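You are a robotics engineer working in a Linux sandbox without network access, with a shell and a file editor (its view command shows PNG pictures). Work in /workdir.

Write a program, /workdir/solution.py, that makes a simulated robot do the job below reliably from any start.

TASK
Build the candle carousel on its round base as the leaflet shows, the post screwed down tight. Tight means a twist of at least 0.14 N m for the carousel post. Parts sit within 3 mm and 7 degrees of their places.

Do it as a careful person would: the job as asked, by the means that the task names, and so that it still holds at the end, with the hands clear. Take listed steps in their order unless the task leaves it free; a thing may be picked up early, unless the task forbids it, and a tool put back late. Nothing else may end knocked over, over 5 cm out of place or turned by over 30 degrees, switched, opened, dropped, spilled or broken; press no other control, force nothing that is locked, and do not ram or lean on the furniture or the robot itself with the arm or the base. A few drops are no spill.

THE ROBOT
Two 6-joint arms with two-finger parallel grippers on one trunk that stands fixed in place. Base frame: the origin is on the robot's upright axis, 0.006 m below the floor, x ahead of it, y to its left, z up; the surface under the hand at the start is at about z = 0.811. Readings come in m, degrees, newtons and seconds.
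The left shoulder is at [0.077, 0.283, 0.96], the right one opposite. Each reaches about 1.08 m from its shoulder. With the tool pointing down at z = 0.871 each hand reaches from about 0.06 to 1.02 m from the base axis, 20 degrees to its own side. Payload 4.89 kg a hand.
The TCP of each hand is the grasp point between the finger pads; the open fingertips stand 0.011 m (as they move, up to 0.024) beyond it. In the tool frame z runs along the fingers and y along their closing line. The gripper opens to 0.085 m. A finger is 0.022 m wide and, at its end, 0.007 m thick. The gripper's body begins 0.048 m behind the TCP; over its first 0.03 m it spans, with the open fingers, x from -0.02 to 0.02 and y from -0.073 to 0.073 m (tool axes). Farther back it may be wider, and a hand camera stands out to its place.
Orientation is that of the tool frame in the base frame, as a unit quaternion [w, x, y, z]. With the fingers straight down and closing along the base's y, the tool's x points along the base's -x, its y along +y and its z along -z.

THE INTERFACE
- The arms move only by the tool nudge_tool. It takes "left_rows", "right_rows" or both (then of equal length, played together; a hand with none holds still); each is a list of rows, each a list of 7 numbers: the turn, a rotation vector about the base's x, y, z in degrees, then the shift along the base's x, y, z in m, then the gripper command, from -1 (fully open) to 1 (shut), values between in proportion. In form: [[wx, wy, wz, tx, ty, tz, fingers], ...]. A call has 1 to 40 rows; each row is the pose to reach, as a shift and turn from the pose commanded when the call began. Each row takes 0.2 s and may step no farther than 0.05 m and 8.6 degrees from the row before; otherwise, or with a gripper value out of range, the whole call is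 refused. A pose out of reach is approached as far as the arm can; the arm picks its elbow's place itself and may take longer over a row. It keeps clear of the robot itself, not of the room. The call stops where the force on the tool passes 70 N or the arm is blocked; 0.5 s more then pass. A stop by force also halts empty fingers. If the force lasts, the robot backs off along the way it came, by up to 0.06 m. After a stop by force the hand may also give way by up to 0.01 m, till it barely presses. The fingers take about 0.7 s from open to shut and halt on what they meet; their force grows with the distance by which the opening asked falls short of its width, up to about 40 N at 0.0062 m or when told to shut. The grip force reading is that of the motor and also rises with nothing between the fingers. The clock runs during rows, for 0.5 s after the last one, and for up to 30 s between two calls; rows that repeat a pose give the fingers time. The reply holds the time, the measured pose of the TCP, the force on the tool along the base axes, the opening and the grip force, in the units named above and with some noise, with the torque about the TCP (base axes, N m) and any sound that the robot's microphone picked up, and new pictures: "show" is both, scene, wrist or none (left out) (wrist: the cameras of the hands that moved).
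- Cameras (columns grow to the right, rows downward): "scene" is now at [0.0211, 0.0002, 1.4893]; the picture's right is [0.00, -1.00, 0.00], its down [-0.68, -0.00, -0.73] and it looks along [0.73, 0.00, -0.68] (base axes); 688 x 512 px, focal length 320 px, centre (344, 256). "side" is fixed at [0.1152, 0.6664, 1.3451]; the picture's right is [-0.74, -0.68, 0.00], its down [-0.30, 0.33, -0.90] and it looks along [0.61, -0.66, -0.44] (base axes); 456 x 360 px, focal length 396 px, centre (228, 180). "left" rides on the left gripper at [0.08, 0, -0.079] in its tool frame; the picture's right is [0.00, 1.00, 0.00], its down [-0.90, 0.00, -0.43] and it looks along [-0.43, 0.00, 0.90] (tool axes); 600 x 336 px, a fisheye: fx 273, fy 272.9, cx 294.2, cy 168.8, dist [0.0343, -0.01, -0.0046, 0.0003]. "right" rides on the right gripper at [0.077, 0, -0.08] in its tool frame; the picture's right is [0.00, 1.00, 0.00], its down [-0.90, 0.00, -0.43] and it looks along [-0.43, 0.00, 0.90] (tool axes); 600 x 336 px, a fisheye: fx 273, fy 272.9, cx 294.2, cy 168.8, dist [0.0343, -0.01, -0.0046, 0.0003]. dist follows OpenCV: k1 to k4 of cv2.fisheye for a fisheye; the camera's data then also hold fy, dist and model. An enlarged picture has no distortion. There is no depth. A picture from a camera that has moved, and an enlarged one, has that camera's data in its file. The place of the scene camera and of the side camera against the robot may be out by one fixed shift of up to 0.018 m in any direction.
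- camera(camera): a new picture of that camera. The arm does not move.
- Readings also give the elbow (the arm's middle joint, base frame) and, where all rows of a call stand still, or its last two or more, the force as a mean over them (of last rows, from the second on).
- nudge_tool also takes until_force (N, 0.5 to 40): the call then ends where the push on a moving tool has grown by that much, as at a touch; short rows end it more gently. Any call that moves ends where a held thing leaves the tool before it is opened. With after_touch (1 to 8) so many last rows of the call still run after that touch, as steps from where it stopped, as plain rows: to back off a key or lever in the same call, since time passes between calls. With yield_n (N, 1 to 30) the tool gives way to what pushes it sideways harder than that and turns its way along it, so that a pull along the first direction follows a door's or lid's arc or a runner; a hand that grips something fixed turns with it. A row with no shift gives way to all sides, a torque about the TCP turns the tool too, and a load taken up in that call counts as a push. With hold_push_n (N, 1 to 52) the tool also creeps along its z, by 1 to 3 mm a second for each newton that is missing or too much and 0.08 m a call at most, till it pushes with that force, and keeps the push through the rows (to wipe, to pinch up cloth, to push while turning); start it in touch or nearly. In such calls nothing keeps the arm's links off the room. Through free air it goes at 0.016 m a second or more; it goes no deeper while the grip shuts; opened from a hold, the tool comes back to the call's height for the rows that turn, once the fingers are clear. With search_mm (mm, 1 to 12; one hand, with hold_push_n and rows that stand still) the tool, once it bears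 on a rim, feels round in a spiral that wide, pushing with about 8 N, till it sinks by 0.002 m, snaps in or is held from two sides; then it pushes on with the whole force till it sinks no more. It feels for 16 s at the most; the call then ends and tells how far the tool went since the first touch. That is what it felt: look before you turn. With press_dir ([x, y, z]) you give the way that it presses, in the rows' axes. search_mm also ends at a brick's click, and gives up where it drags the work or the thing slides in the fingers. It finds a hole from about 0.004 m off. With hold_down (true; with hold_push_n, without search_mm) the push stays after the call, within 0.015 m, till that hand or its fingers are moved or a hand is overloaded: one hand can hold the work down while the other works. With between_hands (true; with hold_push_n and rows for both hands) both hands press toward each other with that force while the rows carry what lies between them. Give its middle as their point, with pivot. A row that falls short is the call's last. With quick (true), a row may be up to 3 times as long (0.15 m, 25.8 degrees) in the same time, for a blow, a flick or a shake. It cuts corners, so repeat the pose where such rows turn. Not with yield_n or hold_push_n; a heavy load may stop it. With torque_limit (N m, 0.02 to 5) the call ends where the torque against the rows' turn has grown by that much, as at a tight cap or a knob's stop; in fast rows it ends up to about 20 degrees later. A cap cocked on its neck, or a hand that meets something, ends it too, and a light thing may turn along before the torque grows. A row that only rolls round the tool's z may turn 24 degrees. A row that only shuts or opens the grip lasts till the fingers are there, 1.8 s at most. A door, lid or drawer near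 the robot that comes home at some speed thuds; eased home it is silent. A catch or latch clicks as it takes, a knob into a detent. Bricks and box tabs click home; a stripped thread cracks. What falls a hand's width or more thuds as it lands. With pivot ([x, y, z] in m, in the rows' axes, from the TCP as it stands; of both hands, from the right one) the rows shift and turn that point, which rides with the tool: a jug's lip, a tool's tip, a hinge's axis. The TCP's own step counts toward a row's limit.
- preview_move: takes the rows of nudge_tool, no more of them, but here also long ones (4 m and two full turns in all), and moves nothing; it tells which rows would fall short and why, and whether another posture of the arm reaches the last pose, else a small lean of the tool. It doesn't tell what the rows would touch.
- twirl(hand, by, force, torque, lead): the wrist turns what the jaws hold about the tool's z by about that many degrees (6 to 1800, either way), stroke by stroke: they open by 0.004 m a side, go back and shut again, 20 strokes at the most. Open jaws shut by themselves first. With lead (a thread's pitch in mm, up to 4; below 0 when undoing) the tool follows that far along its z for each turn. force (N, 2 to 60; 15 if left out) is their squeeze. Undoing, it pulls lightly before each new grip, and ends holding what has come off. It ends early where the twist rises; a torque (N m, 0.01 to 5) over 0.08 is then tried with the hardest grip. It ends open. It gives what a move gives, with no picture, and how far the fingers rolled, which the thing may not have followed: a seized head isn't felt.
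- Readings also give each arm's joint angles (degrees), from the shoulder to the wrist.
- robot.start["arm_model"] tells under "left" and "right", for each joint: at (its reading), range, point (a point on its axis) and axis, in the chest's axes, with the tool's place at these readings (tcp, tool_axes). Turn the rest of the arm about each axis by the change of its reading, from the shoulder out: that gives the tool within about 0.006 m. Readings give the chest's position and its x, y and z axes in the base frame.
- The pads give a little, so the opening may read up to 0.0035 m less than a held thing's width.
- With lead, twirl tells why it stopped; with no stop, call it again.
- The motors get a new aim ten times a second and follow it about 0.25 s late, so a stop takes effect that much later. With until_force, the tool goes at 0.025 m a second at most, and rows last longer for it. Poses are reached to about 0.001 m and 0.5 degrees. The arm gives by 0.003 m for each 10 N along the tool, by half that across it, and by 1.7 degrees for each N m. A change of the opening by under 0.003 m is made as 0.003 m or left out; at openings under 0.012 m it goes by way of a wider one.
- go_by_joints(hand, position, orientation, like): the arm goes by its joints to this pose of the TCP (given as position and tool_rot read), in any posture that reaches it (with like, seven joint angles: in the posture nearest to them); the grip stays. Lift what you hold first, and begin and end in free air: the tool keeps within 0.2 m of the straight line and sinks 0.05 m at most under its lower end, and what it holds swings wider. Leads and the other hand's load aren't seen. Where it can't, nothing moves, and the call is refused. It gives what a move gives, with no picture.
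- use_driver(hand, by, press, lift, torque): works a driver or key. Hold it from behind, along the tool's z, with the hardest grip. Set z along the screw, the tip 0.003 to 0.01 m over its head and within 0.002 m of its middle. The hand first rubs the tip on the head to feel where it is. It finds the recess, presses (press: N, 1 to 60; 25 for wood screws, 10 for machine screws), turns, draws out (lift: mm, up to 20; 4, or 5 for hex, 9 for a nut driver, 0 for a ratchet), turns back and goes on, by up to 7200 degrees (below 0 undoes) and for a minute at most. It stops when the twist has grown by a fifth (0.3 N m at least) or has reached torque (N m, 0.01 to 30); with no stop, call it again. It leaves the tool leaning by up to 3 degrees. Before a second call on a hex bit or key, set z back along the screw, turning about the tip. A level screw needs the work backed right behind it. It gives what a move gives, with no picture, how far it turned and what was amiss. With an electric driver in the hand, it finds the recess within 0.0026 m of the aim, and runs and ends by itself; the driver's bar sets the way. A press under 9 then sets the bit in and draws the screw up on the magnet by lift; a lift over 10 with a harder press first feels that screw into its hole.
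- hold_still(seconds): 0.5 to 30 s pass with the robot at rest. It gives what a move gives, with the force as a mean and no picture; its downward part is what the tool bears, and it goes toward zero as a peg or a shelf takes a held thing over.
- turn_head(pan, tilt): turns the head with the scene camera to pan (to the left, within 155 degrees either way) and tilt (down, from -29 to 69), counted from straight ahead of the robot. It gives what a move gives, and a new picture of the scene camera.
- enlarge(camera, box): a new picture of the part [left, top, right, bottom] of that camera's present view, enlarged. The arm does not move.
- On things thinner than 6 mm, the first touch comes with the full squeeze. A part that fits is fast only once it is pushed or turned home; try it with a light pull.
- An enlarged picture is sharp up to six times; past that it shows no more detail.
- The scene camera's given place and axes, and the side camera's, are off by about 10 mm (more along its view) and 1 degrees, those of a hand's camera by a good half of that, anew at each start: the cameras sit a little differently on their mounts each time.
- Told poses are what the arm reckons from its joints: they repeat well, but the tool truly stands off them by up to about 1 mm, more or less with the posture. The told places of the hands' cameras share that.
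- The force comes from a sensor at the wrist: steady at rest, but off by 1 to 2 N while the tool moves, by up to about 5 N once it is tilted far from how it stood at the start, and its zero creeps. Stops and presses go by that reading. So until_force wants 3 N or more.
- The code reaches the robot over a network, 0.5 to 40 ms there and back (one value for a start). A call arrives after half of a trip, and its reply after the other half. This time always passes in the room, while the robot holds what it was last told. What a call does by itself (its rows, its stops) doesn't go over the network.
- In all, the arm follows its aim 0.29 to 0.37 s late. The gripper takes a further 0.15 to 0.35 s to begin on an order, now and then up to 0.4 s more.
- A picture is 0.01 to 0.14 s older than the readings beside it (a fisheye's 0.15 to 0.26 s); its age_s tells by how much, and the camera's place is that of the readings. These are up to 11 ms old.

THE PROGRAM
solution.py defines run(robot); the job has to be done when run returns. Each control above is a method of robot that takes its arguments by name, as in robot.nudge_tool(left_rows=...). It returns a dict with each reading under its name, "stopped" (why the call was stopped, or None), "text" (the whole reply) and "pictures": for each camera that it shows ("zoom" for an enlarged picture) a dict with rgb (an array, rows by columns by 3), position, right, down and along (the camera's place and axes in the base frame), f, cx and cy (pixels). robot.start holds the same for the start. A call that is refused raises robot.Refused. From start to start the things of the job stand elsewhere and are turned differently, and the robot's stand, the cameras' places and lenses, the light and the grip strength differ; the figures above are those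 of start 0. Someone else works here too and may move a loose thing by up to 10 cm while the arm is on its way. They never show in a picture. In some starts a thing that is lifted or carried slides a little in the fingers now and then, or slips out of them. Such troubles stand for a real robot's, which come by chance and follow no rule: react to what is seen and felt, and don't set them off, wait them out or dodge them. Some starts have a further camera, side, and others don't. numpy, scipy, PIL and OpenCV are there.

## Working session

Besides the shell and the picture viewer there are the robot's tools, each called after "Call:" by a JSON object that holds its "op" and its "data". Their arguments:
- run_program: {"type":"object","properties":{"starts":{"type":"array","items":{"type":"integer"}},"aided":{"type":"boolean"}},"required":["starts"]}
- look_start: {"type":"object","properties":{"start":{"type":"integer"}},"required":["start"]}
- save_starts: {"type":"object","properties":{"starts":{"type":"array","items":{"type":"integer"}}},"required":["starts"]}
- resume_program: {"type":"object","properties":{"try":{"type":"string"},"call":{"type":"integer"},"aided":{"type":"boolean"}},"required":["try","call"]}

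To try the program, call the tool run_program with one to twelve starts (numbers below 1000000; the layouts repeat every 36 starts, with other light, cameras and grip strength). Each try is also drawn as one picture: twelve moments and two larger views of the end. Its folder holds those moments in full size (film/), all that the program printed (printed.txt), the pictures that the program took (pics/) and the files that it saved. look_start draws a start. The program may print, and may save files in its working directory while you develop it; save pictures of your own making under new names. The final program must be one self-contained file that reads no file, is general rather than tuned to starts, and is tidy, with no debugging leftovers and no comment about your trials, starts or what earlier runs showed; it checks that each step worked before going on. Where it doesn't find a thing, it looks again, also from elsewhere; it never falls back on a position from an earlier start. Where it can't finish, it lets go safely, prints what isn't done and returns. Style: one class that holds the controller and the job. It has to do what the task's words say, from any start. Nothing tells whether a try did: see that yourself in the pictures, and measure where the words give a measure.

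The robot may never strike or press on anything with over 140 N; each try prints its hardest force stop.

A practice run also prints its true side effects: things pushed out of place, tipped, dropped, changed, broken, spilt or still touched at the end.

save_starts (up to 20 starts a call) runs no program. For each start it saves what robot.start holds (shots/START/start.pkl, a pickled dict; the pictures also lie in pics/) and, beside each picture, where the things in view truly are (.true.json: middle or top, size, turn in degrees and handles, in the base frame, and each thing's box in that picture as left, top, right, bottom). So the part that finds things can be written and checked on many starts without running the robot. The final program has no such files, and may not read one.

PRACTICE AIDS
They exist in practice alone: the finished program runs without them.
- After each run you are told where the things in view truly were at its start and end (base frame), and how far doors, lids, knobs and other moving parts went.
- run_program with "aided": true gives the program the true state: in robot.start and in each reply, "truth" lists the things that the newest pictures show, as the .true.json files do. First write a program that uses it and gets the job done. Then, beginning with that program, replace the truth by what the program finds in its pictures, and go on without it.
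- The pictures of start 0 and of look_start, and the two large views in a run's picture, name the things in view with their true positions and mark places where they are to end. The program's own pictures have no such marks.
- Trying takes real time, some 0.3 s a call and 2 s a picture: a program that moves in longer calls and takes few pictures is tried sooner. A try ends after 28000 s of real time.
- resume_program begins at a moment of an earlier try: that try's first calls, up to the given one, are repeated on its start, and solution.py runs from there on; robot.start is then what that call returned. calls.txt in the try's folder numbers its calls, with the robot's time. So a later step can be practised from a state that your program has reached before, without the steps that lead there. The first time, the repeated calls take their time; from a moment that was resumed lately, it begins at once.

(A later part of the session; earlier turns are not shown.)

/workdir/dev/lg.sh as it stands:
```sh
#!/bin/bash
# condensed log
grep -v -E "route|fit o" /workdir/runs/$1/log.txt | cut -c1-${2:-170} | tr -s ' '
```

```bash
cd /workdir && dev/lg.sh 033_start111 200 | grep -v -E "COMPARE|LOWER|TWIST|twirl" | head -90
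```

```text
 0.0 c0 STEP 0 find the parts
 7.7 c5 STOCK ()
 100.0 c41 STOCK done cpu 167.2 {'platform': 1, 'fan wheel': 1} [('record player', '[1224.8 606.1 810. ] t[0. 0.] y27', 0.3), ('phone', '[688. 554.2 810. ] t[0. 0.] y-9', 0.45)]
 193.3 c51 handeye [ 4.79 -2.67 -14.13] [-0.5 0.54 0.3 ] res 0.28 [523.7 35.9 800.5] t[-0.2 -0.2] y22
 216.1 c61 handeye [-1.01 -1.16 6.67] [0.41 0.03 0.34] res 0.23 [523. 36.5 799.9] t[-0.2 -0.2] y22
 220.6 c64 STOCK ['post']
 356.2 c95 STOCK done cpu 88.7 {} [('record player', '[1143.5 200.7 799.9] t[0. 0.] y11', 0.31), ('phone', '[ 640. -668. 799.9] t[0. 0.] y-3', 0.47)]
 356.2 c95 STEP 1 fit post 1 of 1
 356.2 c95 PLAN post left cost 0.75 take [784. 287. 978.] lean 20@174 cam@174 cpu 0.2
 371.4 c102 clasp left w 6.0 of 6.0 23.4 [0.7, 0.5, 1.2]
 410.1 c123 STEP 2 screw the post down
 423.4 c129 clasp left w 6.0 of 6.0 23.3 [0.8, 0.3, 0.8]
 495.1 c136 STEP 3 tighten the post
 539.8 c155 clasp right w 27.9 of 27.8 24.9 [0.5, 0.7, -2.8]
 570.8 c171 clasp right w 27.9 of 27.8 24.6 [-0.6, -1.2, -3.3]
 593.8 c183 clasp right w 27.9 of 27.8 24.0 [-1.5, -0.2, -3.0]
 611.8 c192 STEP 4 fit platform 1 of 1
 611.8 c192 TROUBLE Trouble: there is no platform that a hand can take.
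 611.8 c193 STOCK ['platform']
 620.2 c203 STOCK done cpu 41.8 {} [('record player', '[1143.5 200.7 799.9] t[0. 0.] y11', 0.31), ('phone', '[ 640. -668. 799.9] t[0. 0.] y-3', 0.47)]
 620.2 c203 STEP 4 fit platform 1 of 1
 620.2 c203 TROUBLE Trouble: there is no platform that a hand can take.
 620.2 c204 STOCK ['platform']
 903.4 c235 STOCK done cpu 138.4 {} [('record player', '[1143.5 200.7 799.9] t[0. 0.] y11', 0.31), ('phone', '[ 640. -668. 799.9] t[0. 0.] y-3', 0.47)]
 903.4 c235 STEP 4 fit platform 1 of 1
 903.4 c235 PLAN platform right cost 2.02 take [ 528. -476. 833.] lean 38@89 cam@89 cpu 0.3
 925.8 c243 clasp right w 0.0 of 18.0 20.1 [-0.7, -2.1, 2.1]
 925.8 c243 TROUBLE Trouble: the right hand did not get its grip.
 930.4 c246 STOCK ['platform']
1058.0 c268 STOCK done cpu 99.1 {} [('record player', '[1143.5 200.7 799.9] t[0. 0.] y11', 0.31), ('phone', '[ 640. -668. 799.9] t[0. 0.] y-3', 0.47)]
1058.0 c268 STEP 4 fit platform 1 of 1
1058.0 c268 PLAN platform right cost 1.94 take [ 581. -466. 833.] lean 38@157 cam@157 cpu 0.4
1077.8 c276 clasp right w 17.5 of 18.0 25.0 [0.6, -0.4, 2.3]
1134.7 c304 STEP 5 fit tree 1 of 3
1134.7 c304 PLAN tree left cost 1.60 take [729. 250. 832.] lean 30@-176 cam@-175 cpu 2.8
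1158.9 c312 clasp left w 26.4 of 26.8 25.0 [0.9, 0.4, 1.2]
1200.1 c337 STEP 6 fit tree 2 of 3
1200.1 c337 PLAN tree left cost 2.07 take [739. 10. 831.] lean 30@133 cam@132 cpu 2.0
1223.6 c345 clasp left w 26.8 of 26.8 24.7 [1.0, 0.6, 0.7]
1265.6 c372 STEP 7 fit tree 3 of 3
1265.6 c372 TROUBLE Trouble: there is no tree that a hand can take.
1265.6 c373 STOCK ['tree']
1278.4 c382 STOCK done cpu 2.5 {} [('record player', '[1143.5 200.7 799.9] t[0. 0.] y11', 0.31), ('phone', '[ 640. -668. 799.9] t[0. 0.] y-3', 0.47)]
1278.4 c382 STEP 7 fit tree 3 of 3
1278.4 c382 PLAN tree left cost 20.93 take [634. 211. 827.] lean 3@-84 cam@-84 cpu 0.9
1298.0 c389 clasp left w 26.8 of 26.8 24.6 [0.0, -0.1, 1.0]
1300.1 c390 TROUBLE Trouble: the tree cannot be seated as it is held.
1316.0 c395 STOCK ['tree']
1321.3 c402 STOCK done cpu 1.6 {} [('record player', '[1143.5 200.7 799.9] t[0. 0.] y11', 0.31), ('phone', '[ 640. -668. 799.9] t[0. 0.] y-3', 0.47)]
1321.3 c402 STEP 7 fit tree 3 of 3
1321.3 c402 PLAN tree left cost 20.79 take [742. 346. 827.] lean 2@-178 cam@-178 cpu 0.4
1338.6 c409 clasp left w 26.0 of 26.8 24.8 [0.0, 0.1, 0.3]
1340.6 c410 TROUBLE Trouble: the tree cannot be seated as it is held.
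1354.8 c415 STOCK ['tree']
1359.9 c422 STOCK done cpu 1.8 {} [('record player', '[1143.5 200.7 799.9] t[0. 0.] y11', 0.31), ('phone', '[ 640. -668. 799.9] t[0. 0.] y-3', 0.47)]
1359.9 c422 STEP 7 fit tree 3 of 3
1359.9 c422 PLAN tree right cost 2.52 take [731. 227. 827.] lean 19@-179 cam@-179 cpu 0.7
1382.9 c430 clasp right w 26.0 of 26.8 24.8 [1.5, 0.0, 1.5]
1399.7 c437 ! nudge_tool stopped in row 3 (right hand): the arm was blocked; the commanded pose is now the measured one []
1401.2 c438 ! nudge_tool stopped in row 4 (right hand): the arm was blocked; the commanded pose is now the measured one []
1417.9 c451 STEP 8 fit sleeve 1 of 1
1417.9 c451 PLAN sleeve right cost 1.08 take [708. -55. 914.] lean 40@-160 cam@-159 cpu 0.6
1427.6 c455 TROUBLE Trouble: the sleeve is not where it was.
1427.6 c456 STOCK ['sleeve']
1440.1 c463 STOCK done cpu 0.9 {} [('record player', '[1143.5 200.7 799.9] t[0. 0.] y11', 0.31), ('phone', '[ 640. -668. 799.9] t[0. 0.] y-3', 0.47)]
1440.1 c463 STEP 8 fit sleeve 1 of 1
1440.1 c463 PLAN sleeve right cost 1.15 take [793. -2. 904.] lean 40@-165 cam@-166 cpu 0.5
1456.0 c469 clasp right w 16.4 of 16.9 24.7 [3.0, 0.4, 0.5]
1498.9 c491 STEP 9 fit candle 1 of 4
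1498.9 c491 PLAN candle right cost 0.86 take [802. 48. 879.] lean 15@-157 cam@-158 cpu 1.0
1515.5 c498 clasp right w 16.0 of 15.8 24.9 [0.7, -0.2, -0.2]
1562.0 c527 STEP 10 fit candle 2 of 4
1562.0 c527 PLAN candle left cost 0.93 take [825. 200. 877.] lean 15@133 cam@133 cpu 0.9
1579.8 c534 clasp left w 15.6 of 15.8 24.3 [0.1, 0.1, 1.2]
1629.7 c564 STEP 11 fit candle 3 of 4
1629.7 c564 PLAN candle right cost 0.74 take [810. 97. 878.] lean 15@-153 cam@-153 cpu 0.5
1652.3 c572 clasp right w 16.0 of 15.8 25.5 [1.0, 0.0, 1.2]
1694.9 c599 STEP 12 fit candle 4 of 4
1694.9 c599 PLAN candle left cost 0.70 take [816. 149. 878.] lean 15@170 cam@170 cpu 0.2
1710.5 c606 clasp left w 16.0 of 15.8 24.9 [0.7, 0.0, 1.1]
1756.5 c635 STEP 13 fit fan wheel 1 of 1
1756.5 c635 PLAN fan wheel right cost 0.28 take [ 533. -232. 846.] lean 0@-119 cam@-179 cpu 0.2
1772.1 c642 clasp right w 17.5 of 17.8 25.0 [-0.2, -0.5, -0.2]
1820.0 c667 STEP 14 check the carousel
1830.9 c671 END real 2539 cpu 640 ['base', 'post', 'platform', 'tree', 'tree', 'tree', 'sleeve', 'candle', 'candle', 'candle', 'candle', 'fan wheel']
```

```bash
cd /workdir && sed -n 1,60p src/a_geom.py; cat dev/sh.py
```

```text
"""Builds the candle carousel in the leaflet's order: post, platform, trees, sleeve, candles, fan wheel.

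Things are found and measured by fitting their outlines to enlarged pictures; the cameras are first calibrated
on the carousel's base. Grips and paths are chosen against a model of the arms and of all that was seen. Each part
is lined up over its place by eye, lowered by touch, and looked at again once the hand has left it.

Poses are 4 x 4 matrices in the base frame. Lengths are in metres, except in the shape tables (millimetres).
"""
import functools
import itertools

import cv2
import numpy as np
from scipy.optimize import least_squares
from scipy.spatial.transform import Rotation

MM = 0.001
DEG = np.pi / 180
UP = np.array([0.0, 0.0, 1.0])
HANDS = ('left', 'right')
OTHER = {'left': 'right', 'right': 'left'}
SIDE = {'left': 1, 'right': -1}
FULL_OPENING = 0.085


class Record:
    """Named values."""

    def __init__(self, **values):
        vars(self).update(values)


# ---------------------------------------------------------------------------------------------------- geometry

def length(vector):
    return float(np.linalg.norm(vector))


def unit(vectors):
    return vectors / (np.linalg.norm(vectors, axis=-1, keepdims=True) + 1e-12)


def wrap(angle, period=2 * np.pi):
    return (angle + period / 2) % period - period / 2


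def bearing(vector):
    return np.arctan2(vector[1], vector[0])


def heading(angle):
    return np.array([np.cos(angle), np.sin(angle), 0.0])


def angle_between(a, b):
    return float(np.arccos(np.clip(a @ b, -1, 1)))


def frame(position=(0, 0, 0), turn=(0, 0, 0)):
    pose = np.eye(4)
import sys,glob,cv2,numpy as np
# sh.py RUN H n n n ... : overlays side by side in rows
d=sorted(glob.glob('/workdir/runs/'+sys.argv[1]))[-1]; H=int(sys.argv[2]); rows=[[]]; W=1400
for n in sys.argv[3:]:
    if ':' in n: r,n=n.split(':'); d=sorted(glob.glob('/workdir/runs/'+r))[-1]
    f=sorted(glob.glob(f'{d}/o{int(n):03d}_*' if n.isdigit() else f'{d}/{n}'))[-1]
    im=cv2.imread(f); k=min(H/im.shape[0],W/im.shape[1]); im=cv2.resize(im,(int(im.shape[1]*k),int(im.shape[0]*k)),interpolation=cv2.INTER_AREA); im=np.pad(im,((0,H-im.shape[0]),(0,0),(0,0)))
    cv2.putText(im,n[-14:],(4,16),0,0.5,(255,0,255),2)
    if sum(i.shape[1] for i in rows[-1])+im.shape[1]>W: rows.append([])
    rows[-1].append(im)
rows=[np.hstack(r) for r in rows]; W=max(r.shape[1] for r in rows)
cv2.imwrite('/workdir/dev/a.png',np.vstack([np.pad(r,((0,0),(0,W-r.shape[1]),(0,0))) for r in rows]))
```

```bash
cd /workdir && grep -E "fit o|STOCK|TROUBLE" runs/033_start111/log.txt | awk '$1<1080' | grep -v -E "base \[|post \[" | cut -c1-150 | tr -s ' ' | head -120; ls runs/033_start111/pics | head -12; python dev/sh.py 033_start111 460 pics/000_scene.png 'pics/000_right.png'
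```

```text
 7.7 c5 STOCK ()
 7.7 c8 fit o001 platform [1051.3 789.8 809.6] t[0.4 0.2] y49 share 0.16 col 0.83 det 0.17
 7.7 c8 fit o002 platform [1056.2 793.8 808. ] t[-0.9 -0.6] y39 share 0.13 col 0.81 det 0.17
 7.7 c9 fit o003 platform [857.6 319.8 808.9] t[ 0.4 -0.2] y118 share 0.20 col 0.93 det 0.16
 7.7 c9 fit o004 platform [858.9 324.1 805.4] t[ 0.3 -0.3] y111 share 0.18 col 0.94 det 0.16
 7.7 c10 fit o005 platform [1026.9 769.6 822.7] t[-6.5 3. ] y173 share 0.19 col 0.84 det 0.19
 7.7 c10 fit o006 platform [1039.1 779.8 824.6] t[ 2.7 14.6] y172 share 0.25 col 0.86 det 0.19
 7.7 c11 fit o007 platform [1019.4 763. 836.8] t[ 2.2 13.2] y49 share 0.20 col 0.84 det 0.19
 7.7 c11 fit o008 platform [1012.8 757.3 841.2] t[ 2.6 12.6] y48 share 0.18 col 0.83 det 0.19
 7.7 c12 fit o009 platform [1021.3 765.7 835. ] t[ 1.8 13.6] y173 share 0.17 col 0.86 det 0.17
 7.7 c12 fit o010 platform [1013.3 757.9 840.8] t[ 2.4 13. ] y170 share 0.20 col 0.83 det 0.17
 7.7 c13 fit o011 candle [827.9 146.2 815.7] t[0.1 0. ] y-0 share 0.75 col 0.91 det 0.55
 7.7 c14 fit o012 candle [834.7 195.3 815.7] t[ 0.1 -0.1] y0 share 0.77 col 0.90 det 0.51
 7.7 c15 fit o013 candle [821. 97.2 815.7] t[ 0.2 -0.1] y0 share 0.74 col 0.90 det 0.49
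 7.7 c16 fit o014 candle [814.2 48.1 815.7] t[ 0.2 -0. ] y-0 share 0.76 col 0.89 det 0.47
 7.7 c17 fit o015 tree [747.3 248.5 810.2] t[-0.8 -0. ] y0 share 0.81 col 0.91 det 0.49
 7.7 c18 fit o016 tree [752.9 4. 809.7] t[-1.1 0. ] y0 share 0.80 col 0.79 det 0.38
 7.7 c19 fit o017 tree [ 691.7 -264.7 809.9] t[-0.3 0.4] y0 share 0.31 col 0.39 det 0.16
 7.7 c19 fit o018 tree [ 696. -264.3 809.3] t[-17.3 -0.3] y-0 share 0.34 col 0.50 det 0.16
 7.7 c20 fit o019 tree [585.2 161.7 827.7] t[75.4 0. ] y176 share 0.23 col 0.40 det 0.20
 7.7 c20 fit o020 tree [582.8 197.1 836.8] t[ 53.5 -22.5] y170 share 0.32 col 0.78 det 0.20
 7.7 c21 fit o021 tree [583.4 163.1 831.3] t[40.9 45.2] y-143 share 0.23 col 0.70 det 0.18
 7.7 c21 fit o022 tree [589.5 150.6 839.7] t[41.3 37.3] y-142 share 0.23 col 0.68 det 0.18
 7.7 c23 fit o024 sleeve [734.3 -53.6 815. ] t[0.1 0.6] y-0 share 0.40 col 0.68 det 0.25
 7.7 c23 fit o025 sleeve [738.1 -53.8 812. ] t[0.1 0.6] y-0 share 0.39 col 0.70 det 0.25
 7.7 c24 fit o026 sleeve [ 703.8 -528.5 816. ] t[-0.1 -0.2] y-0 share 0.27 col 0.81 det 0.24
 7.7 c24 fit o027 sleeve [ 709. -532.5 811.6] t[-0.1 -0.2] y-0 share 0.29 col 0.80 det 0.24
 7.7 c25 fit o028 sleeve [323.7 570.5 816.9] t[-0.4 0.2] y0 share 0.32 col 0.61 det 0.24
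 7.7 c25 fit o029 sleeve [323.1 569.4 820.9] t[-0.4 0.2] y0 share 0.33 col 0.59 det 0.24
 7.7 c26 fit o030 sleeve [ 824.5 -566.1 815.2] t[-62.9 26.6] y154 share 0.39 col 0.89 det 0.34
 7.7 c26 fit o031 sleeve [ 829.9 -569.7 810.7] t[-62.9 26.5] y154 share 0.39 col 0.89 det 0.34
 7.7 c27 fit o032 sleeve [ 739.1 -555.7 823. ] t[ 52.3 -37.6] y143 share 0.36 col 0.89 det 0.29
 7.7 c27 fit o033 sleeve [ 737.1 -554.3 831.5] t[ 51.9 -37.3] y143 share 0.36 col 0.88 det 0.29
 7.7 c28 fit o034 sleeve [ 815.3 -654.2 818.2] t[ 1.2 88.7] y88 share 0.34 col 0.87 det 0.26
 7.7 c28 fit o035 sleeve [ 799.6 -651.6 830.5] t[21.5 62.9] y-102 share 0.42 col 0.88 det 0.26
 100.0 c32 fit o037 platform [1085.4 -94.3 807. ] t[-0.5 0.2] y81 share 0.11 col 0.82 det 0.18
 100.0 c32 fit o038 platform [1084.7 -93. 808.4] t[ 0.3 -0.3] y79 share 0.12 col 0.79 det 0.18
 100.0 c33 fit o039 platform [ 714.1 -102.3 808.3] t[-0.1 0.1] y101 share 0.08 col 0.96 det 0.18
 100.0 c33 fit o040 platform [ 713.5 -101. 811.9] t[-0.2 -0.2] y98 share 0.07 col 0.96 det 0.18
 100.0 c34 fit o041 platform [ 712.2 -145.6 808.5] t[ 0.1 -0. ] y37 share 0.09 col 0.97 det 0.17
 100.0 c34 fit o042 platform [ 716.2 -145.4 814.2] t[-0.4 0.2] y33 share 0.13 col 0.97 det 0.17
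 100.0 c35 fit o043 platform [ 713.7 -102.2 818.4] t[-5.4 20.5] y105 share 0.15 col 0.96 det 0.20
 100.0 c35 fit o044 platform [ 715.2 -105.3 810.7] t[-7.1 21. ] y105 share 0.17 col 0.96 det 0.20
 100.0 c36 fit o045 platform [704.2 -97.7 819.8] t[26.8 5.2] y-23 share 0.14 col 0.95 det 0.19
 100.0 c36 fit o046 platform [704. -97.6 820.3] t[26.9 5.7] y-23 share 0.12 col 0.95 det 0.19
 100.0 c37 fit o047 platform [1062.6 -82.3 820. ] t[ 7.9 -7.7] y27 share 0.10 col 0.85 det 0.18
 100.0 c37 fit o048 platform [1058.4 -82.3 819.2] t[15.4 9. ] y-96 share 0.12 col 0.83 det 0.18
 100.0 c38 fit o049 tree [596.7 188.1 808. ] t[-0.5 -0.1] y0 share 0.15 col 0.92 det 0.30
 100.0 c38 fit o050 tree [595.6 198.2 803.9] t[ -3.9 -14.8] y-1 share 0.21 col 0.92 det 0.30
 100.0 c39 fit o051 tree [596.9 188.1 808.1] t[-0.8 0. ] y0 share 0.18 col 0.93 det 0.21
 100.0 c39 fit o052 tree [607. 185.5 803.1] t[-17.7 4.3] y0 share 0.18 col 0.93 det 0.21
 100.0 c40 fit o053 tree [585.6 207.9 818.6] t[ 32.1 -55.7] y-64 share 0.55 col 0.92 det 0.45
 100.0 c40 fit o054 tree [584.8 209.2 818.2] t[ 33.6 -56.4] y-86 share 0.89 col 0.91 det 0.45
 100.0 c41 fit o055 sleeve [804.7 2.8 814. ] t[-0.2 -0. ] y-0 share 0.88 col 0.44 det 0.44
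 100.0 c41 STOCK done cpu 167.2 {'platform': 1, 'fan wheel': 1} [('record player', '[1224.8 606.1 810. ] t[0. 0.] y27', 0.3), ('phone', '[688. 554.
 220.6 c64 STOCK ['post']
 220.6 c68 fit o076 platform [1024.9 787.4 800. ] t[-0.3 -0.1] y67 share 0.17 col 0.87 det 0.17
 220.6 c68 fit o077 platform [1022.8 789.1 799.3] t[ 0.1 -0.1] y72 share 0.16 col 0.83 det 0.17
 220.6 c69 fit o078 platform [844.6 322.1 800. ] t[ 0.4 -0.2] y118 share 0.19 col 0.93 det 0.16
 220.6 c69 fit o079 platform [846.4 326.4 795.8] t[ 0.3 -0.1] y111 share 0.17 col 0.94 det 0.16
 220.6 c70 fit o080 platform [1017.1 780.8 815. ] t[ 4. 11.9] y52 share 0.22 col 0.87 det 0.19
 220.6 c70 fit o081 platform [1009.5 784.1 803.7] t[20.1 18.3] y51 share 0.46 col 0.83 det 0.19
 220.6 c71 fit o082 platform [1076.7 770.2 822.2] t[18. 20.3] y80 share 0.24 col 0.86 det 0.18
 220.6 c71 fit o083 platform [1062.9 780.7 817.2] t[19.3 17.5] y72 share 0.43 col 0.77 det 0.18
 220.6 c72 fit o084 platform [1007.3 772.4 812.8] t[-10.9 2.3] y176 share 0.18 col 0.83 det 0.18
 220.6 c72 fit o085 platform [1008.8 774.9 822.7] t[ 0.2 15.3] y159 share 0.19 col 0.82 det 0.18
 220.6 c73 fit o086 candle [826.7 197.9 804.6] t[ 0.1 -0.1] y0 share 0.76 col 0.92 det 0.54
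 220.6 c74 fit o087 candle [818.9 148.1 805.7] t[ 0.1 -0. ] y0 share 0.74 col 0.88 det 0.53
 220.6 c75 fit o088 candle [812.7 98.8 805.7] t[ 0.2 -0.1] y0 share 0.75 col 0.85 det 0.52
 220.6 c76 fit o089 candle [804.9 49.3 806.7] t[ 0.2 -0.1] y0 share 0.73 col 0.88 det 0.49
 220.6 c77 fit o090 tree [736.1 250.1 800.5] t[-0.3 0.1] y0 share 0.82 col 0.91 det 0.51
 220.6 c78 fit o091 tree [744.1 4.4 800. ] t[-0.5 0. ] y0 share 0.84 col 0.72 det 0.47
 220.6 c79 fit o092 tree [574. 161.9 818.8] t[38.2 49.8] y-135 share 0.30 col 0.83 det 0.18
 220.6 c79 fit o093 tree [576.5 164.9 817.3] t[41.2 44.8] y-132 share 0.26 col 0.71 det 0.18
 220.6 c80 fit o094 tree [576.6 162.8 816.1] t[76. -0.8] y176 share 0.21 col 0.35 det 0.16
 220.6 c80 fit o095 tree [569.8 196.3 830.3] t[ 53.6 -22. ] y170 share 0.34 col 0.80 det 0.16
 220.6 c81 fit o096 tree [585.9 209.3 807.5] t[ 20. -65.1] y-85 share 0.54 col 0.67 det 0.15
 220.6 c81 fit o097 tree [590.5 211.5 801.8] t[ 23.7 -63.7] y-97 share 0.62 col 0.65 det 0.15
 220.6 c83 fit o099 sleeve [726.7 -53.8 806. ] t[0. 0.7] y-0 share 0.41 col 0.70 det 0.26
 220.6 c83 fit o100 sleeve [724.8 -53.7 807.6] t[0. 0.7] y-0 share 0.41 col 0.70 det 0.26
 220.6 c84 fit o101 sleeve [ 702.3 -533.8 805.9] t[0. 0.] y-0 share 0.29 col 0.80 det 0.25
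 220.6 c84 fit o102 sleeve [ 700.3 -532.2 807.6] t[0. 0.] y-0 share 0.28 col 0.80 det 0.25
 220.6 c85 fit o103 sleeve [727. -53.9 805.9] t[0.1 0.7] y-0 share 0.39 col 0.69 det 0.23
 220.6 c85 fit o104 sleeve [716.1 -53.3 814.6] t[0.1 0.7] y-0 share 0.43 col 0.67 det 0.23
 220.6 c86 fit o105 sleeve [ 732.9 -524.8 815.2] t[ 63.4 -26. ] y155 share 0.41 col 0.91 det 0.36
 220.6 c86 fit o106 sleeve [ 731.4 -528.3 797.5] t[ 65.6 -23.6] y-23 share 0.37 col 0.89 det 0.36
 220.6 c87 fit o107 sleeve [ 736.1 -559.3 817. ] t[ 52.6 -37. ] y143 share 0.34 col 0.87 det 0.30
 220.6 c87 fit o108 sleeve [ 735.5 -558.9 820.8] t[ 52.4 -36.8] y143 share 0.36 col 0.89 det 0.30
 220.6 c88 fit o109 sleeve [ 815.1 -659.1 806.7] t[ 1.8 88.1] y-91 share 0.31 col 0.88 det 0.29
 220.6 c88 fit o110 sleeve [ 820.4 -652.1 801. ] t[-7.2 79.2] y95 share 0.34 col 0.87 det 0.29
 356.2 c95 fit o111 fan wheel [ 532.7 -232.1 798.4] t[-0.1 -0.1] y22 share 0.85 col 0.89 det 0.64
 356.2 c95 STOCK done cpu 88.7 {} [('record player', '[1143.5 200.7 799.9] t[0. 0.] y11', 0.31), ('phone', '[ 640. -668. 799.9] t[0. 0.] y-3', 0.
 611.8 c192 TROUBLE Trouble: there is no platform that a hand can take.
 611.8 c193 STOCK ['platform']
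 620.2 c199 fit o131 platform [517.8 42.2 853.7] t[-0.3 -0.2] y-7 share 0.06 col 0.11
 620.2 c200 fit o132 platform [1024.9 787.5 800. ] t[-0.2 -0.1] y67 share 0.17 col 0.84 det 0.17
 620.2 c200 fit o133 platform [1035. 796.5 793.3] t[-0.5 0.1] y66 share 0.16 col 0.85 det 0.17
 620.2 c201 fit o134 platform [1022.3 784.9 812.9] t[ 2. 13.3] y52 share 0.24 col 0.84 det 0.19
 620.2 c201 fit o135 platform [1014.9 788.4 800.1] t[20.1 18.2] y51 share 0.46 col 0.82 det 0.19
 620.2 c202 fit o136 platform [1007.9 773.1 813.8] t[-6.2 3.9] y175 share 0.19 col 0.85 det 0.18
 620.2 c202 fit o137 platform [1011.7 776.8 819.8] t[ 2. 13.9] y157 share 0.20 col 0.83 det 0.18
 620.2 c203 fit o138 platform [1075.9 765.4 824.4] t[19.2 17.7] y82 share 0.29 col 0.86 det 0.18
 620.2 c203 fit o139 platform [1061.6 779.9 818. ] t[19.3 17.5] y72 share 0.45 col 0.75 det 0.18
 620.2 c203 STOCK done cpu 41.8 {} [('record player', '[1143.5 200.7 799.9] t[0. 0.] y11', 0.31), ('phone', '[ 640. -668. 799.9] t[0. 0.] y-3', 0
 620.2 c203 TROUBLE Trouble: there is no platform that a hand can take.
 620.2 c204 STOCK ['platform']
 679.7 c209 fit o141 platform [518.2 42.5 854.5] t[-1.3 -0.5] y-7 share 0.04 col 0.06
 679.7 c210 fit o142 platform [ 710.3 -103.4 800.1] t[-0. 0.2] y101 share 0.08 col 0.95 det 0.17
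 679.7 c210 fit o143 platform [ 710. -102. 802.5] t[0.1 0.1] y98 share 0.08 col 0.96 det 0.17
 679.7 c211 fit o144 platform [ 707.5 -145.9 800.9] t[-0.3 0.1] y38 share 0.11 col 0.97 det 0.17
 679.7 c211 fit o145 platform [ 711.3 -145.7 806.2] t[-0.1 -0.1] y33 share 0.10 col 0.97 det 0.17
 679.7 c212 fit o146 platform [1076.2 -89.2 800.7] t[-0.6 0.5] y64 share 0.13 col 0.90 det 0.16
 679.7 c212 fit o147 platform [1073.2 -87.8 803.3] t[-0.8 -0.4] y66 share 0.13 col 0.90 det 0.16
 679.7 c213 fit o148 platform [ 708.9 -101.9 811.6] t[-2.3 18.8] y104 share 0.18 col 0.95 det 0.20
 679.7 c213 fit o149 platform [709.1 -98.5 818.7] t[-9.2 20.8] y123 share 0.16 col 0.95 det 0.20
 679.7 c214 fit o150 platform [ 708.4 -101.2 813.2] t[-3.2 19.3] y102 share 0.16 col 0.96 det 0.19
 679.7 c214 fit o151 platform [708. -95.9 826.4] t[-11.3 23.5] y123 share 0.15 col 0.94 det 0.19
 679.7 c215 fit o152 platform [ 693.1 -161.4 823.2] t[33.8 18.5] y-2 share 0.17 col 0.85 det 0.18
 679.7 c215 fit o153 platform [ 698.2 -138.6 810.8] t[25.6 -8.8] y44 share 0.20 col 0.96 det 0.18
 747.4 c218 fit o154 platform [517.7 43. 854.3] t[-0.9 -1.4] y-9 share 0.12 col 0.09
000_left.json
000_left.png
000_right.json
000_right.png
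000_scene.json
000_scene.png
000_side.json
000_side.png
006_zoom.json
006_zoom.png
007_zoom.json
007_zoom.png
```

View /workdir/dev/a.png

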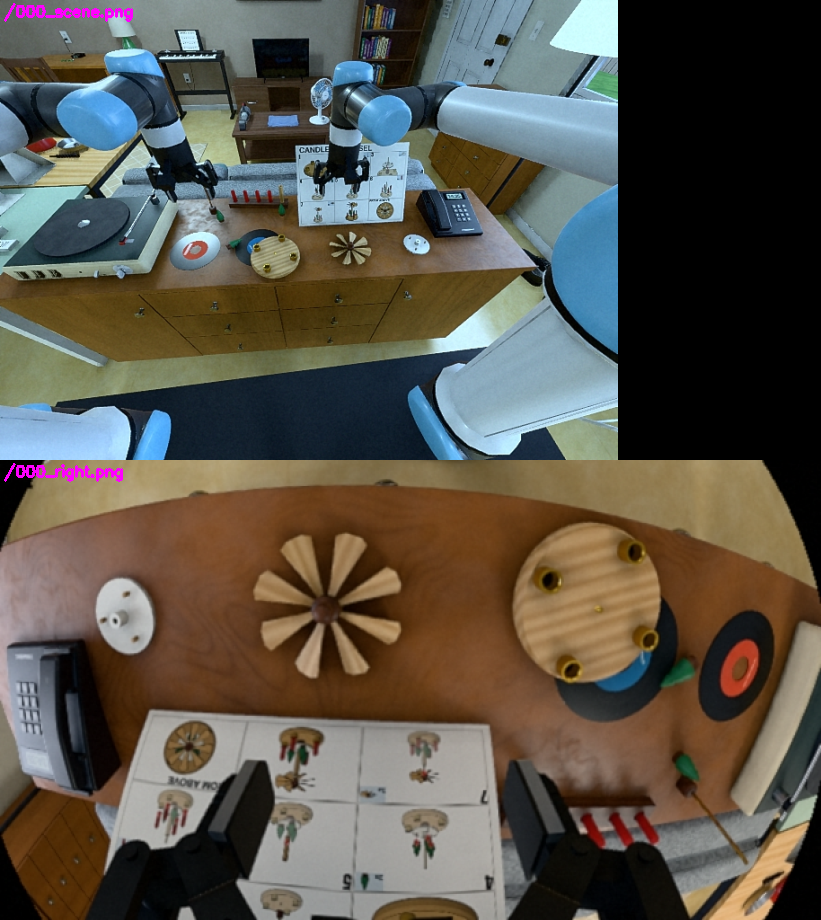

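```bash
cd /workdir && ls runs/033_start111/pics | grep zoom.png | head -6; python dev/sh.py 033_start111 460 $(ls runs/033_start111/pics | grep zoom.png | sed -n '1p;3p;4p' | sed 's/^/pics\//'); grep -n -A14 "^COLOURS" src/a_geom.py; grep -h "STOCK done" runs/033_*/log.txt | awk '$1<130 && $1>40' | cut -c1-260 | tr -s ' '
```

```text
006_zoom.png
007_zoom.png
008_zoom.png
009_zoom.png
011_zoom.png
012_zoom.png
225:COLOURS = {
226-    'pine': ((0.18, -0.36, 5.25), (0.09, 0.17, 0.45)),
227-    'beech': ((0.24, -0.52, 5.0), (0.11, 0.25, 0.5)),
228-    'brass': ((0.38, -1.1, 4.7), (0.25, 0.75, 0.7)),
229-    'walnut': ((0.5, -0.5, 4.15), (0.25, 0.5, 0.45)),
230-    'green': ((-0.9, -0.38, 4.6), (0.45, 0.25, 0.8)),
231-    'red': ((1.6, -0.2, 5.0), (0.5, 0.5, 0.6)),
232-    'white': ((-0.03, 0.0, 5.3), (0.1, 0.13, 0.45)),
233-    'cream': ((0.02, -0.22, 5.1), (0.1, 0.16, 0.5)),
234-    'slate': ((-0.12, 0.1, 3.7), (0.3, 0.3, 0.8)),
235-}
236-
237-
238-def body(kind, pose):
239-    return Record(kind=kind, shape=SHAPES[kind], pose=pose)
 67.0 c57 STOCK done cpu 10.6 {} [('leaflet', '[684.9 -36.3 803.7] t[0. 0.] y10', 0.89), ('record player', '[361.6 631.3 803.7] t[0. 0.] y11', 0.71), ('phone', '[ 803.6 -429.8 803.7] t[0. 0.] y4', 0.55)]
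 100.0 c41 STOCK done cpu 167.2 {'platform': 1, 'fan wheel': 1} [('record player', '[1224.8 606.1 810. ] t[0. 0.] y27', 0.3), ('phone', '[688. 554.2 810. ] t[0. 0.] y-9', 0.45)]
 68.9 c58 STOCK done cpu 10.6 {} [('leaflet', '[ 691.6 -178.9 811.8] t[0. 0.] y-3', 0.84), ('record player', '[551.7 589.7 811.8] t[0. 0.] y-3', 0.72), ('phone', '[ 696. -532. 811.8] t[0. 0.] y-11', 0.63)]
 59.8 c56 STOCK done cpu 10.0 {} [('leaflet', '[713.7 5.7 802.9] t[0. 0.] y12', 0.84), ('record player', '[354.2 657.8 802.9] t[0. 0.] y14', 0.68), ('phone', '[ 830.2 -376. 802.9] t[0. 0.] y6', 0.61)]
 66.3 c57 STOCK done cpu 9.6 {} [('leaflet', '[ 715.5 -240.5 805.3] t[0. 0.] y0', 0.85), ('record player', '[512.5 459.8 805.3] t[0. 0.] y0', 0.63), ('phone', '[ 728. -666.2 805.3] t[0. 0.] y-7', 0.48)]
 66.7 c58 STOCK done cpu 9.8 {} [('leaflet', '[651.8 -76.7 816. ] t[0. 0.] y-4', 0.86), ('record player', '[449.7 628.1 816. ] t[0. 0.] y2', 0.74), ('phone', '[ 693.8 -477.8 816. ] t[0. 0.] y-5', 0.64)]
 64.6 c56 STOCK done cpu 9.2 {} [('leaflet', '[711.6 -6.8 800.4] t[0. 0.] y3', 0.82), ('record player', '[470.6 668.8 800.4] t[0. 0.] y3', 0.69), ('phone', '[ 742.2 -428. 800.4] t[0. 0.] y-4', 0.64)]
 68.4 c59 STOCK done cpu 11.5 {} [('leaflet', '[708. -37.6 804. ] t[0. 0.] y6', 0.86), ('record player', '[431.1 685.1 804. ] t[0. 0.] y6', 0.72), ('phone', '[ 764. -400. 804.] t[0. 0.] y0', 0.62)]
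 66.2 c57 STOCK done cpu 10.0 {} [('leaflet', '[ 736.2 -147.9 803.4] t[0. 0.] y7', 0.82), ('record player', '[475.7 551.1 803.4] t[0. 0.] y5', 0.71), ('phone', '[ 809.8 -525.8 803.4] t[0. 0.] y6', 0.54)]
 64.5 c56 STOCK done cpu 9.3 {} [('leaflet', '[882. 10.2 796.5] t[0. 0.] y13', 0.83), ('record player', '[543.1 632.8 796.5] t[0. 0.] y12', 0.55), ('phone', '[ 985.8 -417.8 796.5] t[0. 0.] y3', 0.56)]
```

View /workdir/dev/a.png

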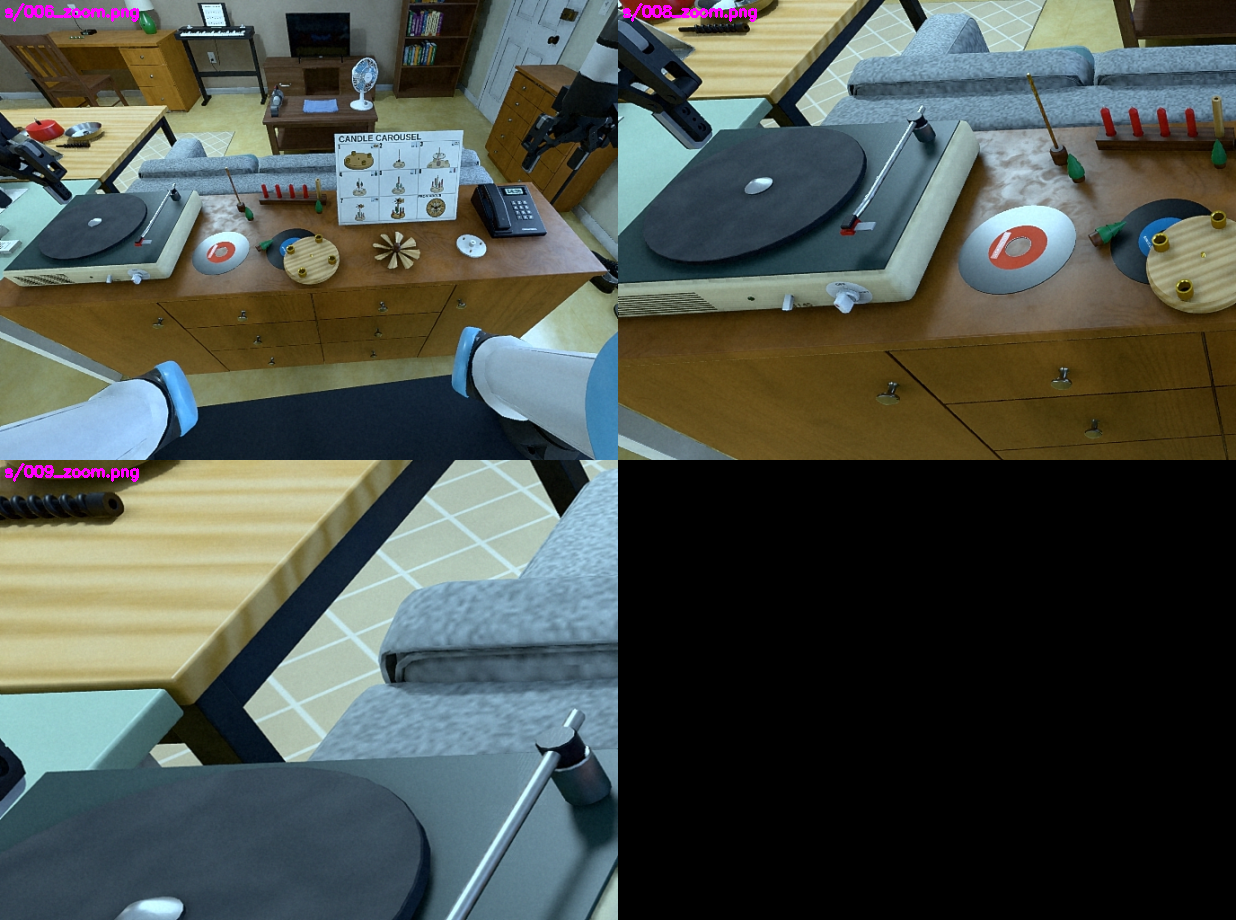

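Call:
{"op": "save_starts", "data": {"starts": [111,1001,1002,1003,1004,1005,1006,1007,1008,1009,1010,1011,1012,1013,1014,1015,1016,1017,1018,1019]}}

```text
shots/111: start.pkl, pics/000_scene.true.json, pics/000_right.true.json, pics/000_left.true.json, pics/000_side.true.json
shots/1001: start.pkl, pics/000_scene.true.json, pics/000_right.true.json, pics/000_left.true.json, pics/000_side.true.json
shots/1002: start.pkl, pics/000_scene.true.json, pics/000_right.true.json, pics/000_left.true.json, pics/000_side.true.json
shots/1003: start.pkl, pics/000_scene.true.json, pics/000_right.true.json, pics/000_left.true.json, pics/000_side.true.json
shots/1004: start.pkl, pics/000_scene.true.json, pics/000_right.true.json, pics/000_left.true.json, pics/000_side.true.json
shots/1005: start.pkl, pics/000_scene.true.json, pics/000_right.true.json, pics/000_left.true.json, pics/000_side.true.json
shots/1006: start.pkl, pics/000_scene.true.json, pics/000_right.true.json, pics/000_left.true.json, pics/000_side.true.json
shots/1007: start.pkl, pics/000_scene.true.json, pics/000_right.true.json, pics/000_left.true.json, pics/000_side.true.json
shots/1008: start.pkl, pics/000_scene.true.json, pics/000_right.true.json, pics/000_left.true.json, pics/000_side.true.json
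shots/1009: start.pkl, pics/000_scene.true.json, pics/000_right.true.json, pics/000_left.true.json, pics/000_side.true.json
shots/1010: start.pkl, pics/000_scene.true.json, pics/000_right.true.json, pics/000_left.true.json, pics/000_side.true.json
shots/1011: start.pkl, pics/000_scene.true.json, pics/000_right.true.json, pics/000_left.true.json, pics/000_side.true.json
shots/1012: start.pkl, pics/000_scene.true.json, pics/000_right.true.json, pics/000_left.true.json, pics/000_side.true.json
shots/1013: start.pkl, pics/000_scene.true.json, pics/000_right.true.json, pics/000_left.true.json, pics/000_side.true.json
shots/1014: start.pkl, pics/000_scene.true.json, pics/000_right.true.json, pics/000_left.true.json, pics/000_side.true.json
shots/1015: start.pkl, pics/000_scene.true.json, pics/000_right.true.json, pics/000_left.true.json, pics/000_side.true.json
shots/1016: start.pkl, pics/000_scene.true.json, pics/000_right.true.json, pics/000_left.true.json, pics/000_side.true.json
shots/1017: start.pkl, pics/000_scene.true.json, pics/000_right.true.json, pics/000_left.true.json, pics/000_side.true.json
shots/1018: start.pkl, pics/000_scene.true.json, pics/000_right.true.json, pics/000_left.true.json, pics/000_side.true.json
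shots/1019: start.pkl, pics/000_scene.true.json, pics/000_right.true.json, pics/000_left.true.json, pics/000_side.true.json
```

Call:
{"op": "save_starts", "data": {"starts": [1020,1021,1022,1023,1024,1025,1026,1027,1028,1029,1030,1031,1032,1033,1034,1035,1036,1037,1038,1039]}}

```text
shots/1020: start.pkl, pics/000_scene.true.json, pics/000_right.true.json, pics/000_left.true.json, pics/000_side.true.json
shots/1021: start.pkl, pics/000_scene.true.json, pics/000_right.true.json, pics/000_left.true.json, pics/000_side.true.json
shots/1022: start.pkl, pics/000_scene.true.json, pics/000_right.true.json, pics/000_left.true.json, pics/000_side.true.json
shots/1023: start.pkl, pics/000_scene.true.json, pics/000_right.true.json, pics/000_left.true.json, pics/000_side.true.json
shots/1024: start.pkl, pics/000_scene.true.json, pics/000_right.true.json, pics/000_left.true.json, pics/000_side.true.json
shots/1025: start.pkl, pics/000_scene.true.json, pics/000_right.true.json, pics/000_left.true.json, pics/000_side.true.json
shots/1026: start.pkl, pics/000_scene.true.json, pics/000_right.true.json, pics/000_left.true.json, pics/000_side.true.json
shots/1027: start.pkl, pics/000_scene.true.json, pics/000_right.true.json, pics/000_left.true.json, pics/000_side.true.json
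shots/1028: start.pkl, pics/000_scene.true.json, pics/000_right.true.json, pics/000_left.true.json, pics/000_side.true.json
shots/1029: start.pkl, pics/000_scene.true.json, pics/000_right.true.json, pics/000_left.true.json, pics/000_side.true.json
shots/1030: start.pkl, pics/000_scene.true.json, pics/000_right.true.json, pics/000_left.true.json, pics/000_side.true.json
shots/1031: start.pkl, pics/000_scene.true.json, pics/000_right.true.json, pics/000_left.true.json, pics/000_side.true.json
shots/1032: start.pkl, pics/000_scene.true.json, pics/000_right.true.json, pics/000_left.true.json, pics/000_side.true.json
shots/1033: start.pkl, pics/000_scene.true.json, pics/000_right.true.json, pics/000_left.true.json, pics/000_side.true.json
shots/1034: start.pkl, pics/000_scene.true.json, pics/000_right.true.json, pics/000_left.true.json, pics/000_side.true.json
shots/1035: start.pkl, pics/000_scene.true.json, pics/000_right.true.json, pics/000_left.true.json, pics/000_side.true.json
shots/1036: start.pkl, pics/000_scene.true.json, pics/000_right.true.json, pics/000_left.true.json, pics/000_side.true.json
shots/1037: start.pkl, pics/000_scene.true.json, pics/000_right.true.json, pics/000_left.true.json, pics/000_side.true.json
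shots/1038: start.pkl, pics/000_scene.true.json, pics/000_right.true.json, pics/000_left.true.json, pics/000_side.true.json
shots/1039: start.pkl, pics/000_scene.true.json, pics/000_right.true.json, pics/000_left.true.json, pics/000_side.true.json
```

Call:
{"op": "save_starts", "data": {"starts": [51040,51041,51042,51043,51044,51045,51046,51047,51048,51049,51050,51051,51052,51053,51054,51055,51056,51057,51058,51059]}}

```text
shots/51040: start.pkl, pics/000_scene.true.json, pics/000_right.true.json, pics/000_left.true.json, pics/000_side.true.json
shots/51041: start.pkl, pics/000_scene.true.json, pics/000_right.true.json, pics/000_left.true.json, pics/000_side.true.json
shots/51042: start.pkl, pics/000_scene.true.json, pics/000_right.true.json, pics/000_left.true.json, pics/000_side.true.json
shots/51043: start.pkl, pics/000_scene.true.json, pics/000_right.true.json, pics/000_left.true.json, pics/000_side.true.json
shots/51044: start.pkl, pics/000_scene.true.json, pics/000_right.true.json, pics/000_left.true.json, pics/000_side.true.json
shots/51045: start.pkl, pics/000_scene.true.json, pics/000_right.true.json, pics/000_left.true.json, pics/000_side.true.json
shots/51046: start.pkl, pics/000_scene.true.json, pics/000_right.true.json, pics/000_left.true.json, pics/000_side.true.json
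shots/51047: start.pkl, pics/000_scene.true.json, pics/000_right.true.json, pics/000_left.true.json, pics/000_side.true.json
shots/51048: start.pkl, pics/000_scene.true.json, pics/000_right.true.json, pics/000_left.true.json, pics/000_side.true.json
shots/51049: start.pkl, pics/000_scene.true.json, pics/000_right.true.json, pics/000_left.true.json, pics/000_side.true.json
shots/51050: start.pkl, pics/000_scene.true.json, pics/000_right.true.json, pics/000_left.true.json, pics/000_side.true.json
shots/51051: start.pkl, pics/000_scene.true.json, pics/000_right.true.json, pics/000_left.true.json, pics/000_side.true.json
shots/51052: start.pkl, pics/000_scene.true.json, pics/000_right.true.json, pics/000_left.true.json, pics/000_side.true.json
shots/51053: start.pkl, pics/000_scene.true.json, pics/000_right.true.json, pics/000_left.true.json, pics/000_side.true.json
shots/51054: start.pkl, pics/000_scene.true.json, pics/000_right.true.json, pics/000_left.true.json, pics/000_side.true.json
shots/51055: start.pkl, pics/000_scene.true.json, pics/000_right.true.json, pics/000_left.true.json, pics/000_side.true.json
shots/51056: start.pkl, pics/000_scene.true.json, pics/000_right.true.json, pics/000_left.true.json, pics/000_side.true.json
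shots/51057: start.pkl, pics/000_scene.true.json, pics/000_right.true.json, pics/000_left.true.json, pics/000_side.true.json
shots/51058: start.pkl, pics/000_scene.true.json, pics/000_right.true.json, pics/000_left.true.json, pics/000_side.true.json
shots/51059: start.pkl, pics/000_scene.true.json, pics/000_right.true.json, pics/000_left.true.json, pics/000_side.true.json
```

Call:
{"op": "save_starts", "data": {"starts": [701060,701061,701062,701063,701064,701065,701066,701067,701068,701069,701070,701071,701072,701073,701074,701075,701076,701077,701078,701079]}}

```text
shots/701060: start.pkl, pics/000_scene.true.json, pics/000_right.true.json, pics/000_left.true.json, pics/000_side.true.json
shots/701061: start.pkl, pics/000_scene.true.json, pics/000_right.true.json, pics/000_left.true.json, pics/000_side.true.json
shots/701062: start.pkl, pics/000_scene.true.json, pics/000_right.true.json, pics/000_left.true.json, pics/000_side.true.json
shots/701063: start.pkl, pics/000_scene.true.json, pics/000_right.true.json, pics/000_left.true.json, pics/000_side.true.json
shots/701064: start.pkl, pics/000_scene.true.json, pics/000_right.true.json, pics/000_left.true.json, pics/000_side.true.json
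shots/701065: start.pkl, pics/000_scene.true.json, pics/000_right.true.json, pics/000_left.true.json, pics/000_side.true.json
shots/701066: start.pkl, pics/000_scene.true.json, pics/000_right.true.json, pics/000_left.true.json, pics/000_side.true.json
shots/701067: start.pkl, pics/000_scene.true.json, pics/000_right.true.json, pics/000_left.true.json, pics/000_side.true.json
shots/701068: start.pkl, pics/000_scene.true.json, pics/000_right.true.json, pics/000_left.true.json, pics/000_side.true.json
shots/701069: start.pkl, pics/000_scene.true.json, pics/000_right.true.json, pics/000_left.true.json, pics/000_side.true.json
shots/701070: start.pkl, pics/000_scene.true.json, pics/000_right.true.json, pics/000_left.true.json, pics/000_side.true.json
shots/701071: start.pkl, pics/000_scene.true.json, pics/000_right.true.json, pics/000_left.true.json, pics/000_side.true.json
shots/701072: start.pkl, pics/000_scene.true.json, pics/000_right.true.json, pics/000_left.true.json, pics/000_side.true.json
shots/701073: start.pkl, pics/000_scene.true.json, pics/000_right.true.json, pics/000_left.true.json, pics/000_side.true.json
shots/701074: start.pkl, pics/000_scene.true.json, pics/000_right.true.json, pics/000_left.true.json, pics/000_side.true.json
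shots/701075: start.pkl, pics/000_scene.true.json, pics/000_right.true.json, pics/000_left.true.json, pics/000_side.true.json
shots/701076: start.pkl, pics/000_scene.true.json, pics/000_right.true.json, pics/000_left.true.json, pics/000_side.true.json
shots/701077: start.pkl, pics/000_scene.true.json, pics/000_right.true.json, pics/000_left.true.json, pics/000_side.true.json
shots/701078: start.pkl, pics/000_scene.true.json, pics/000_right.true.json, pics/000_left.true.json, pics/000_side.true.json
shots/701079: start.pkl, pics/000_scene.true.json, pics/000_right.true.json, pics/000_left.true.json, pics/000_side.true.json
```

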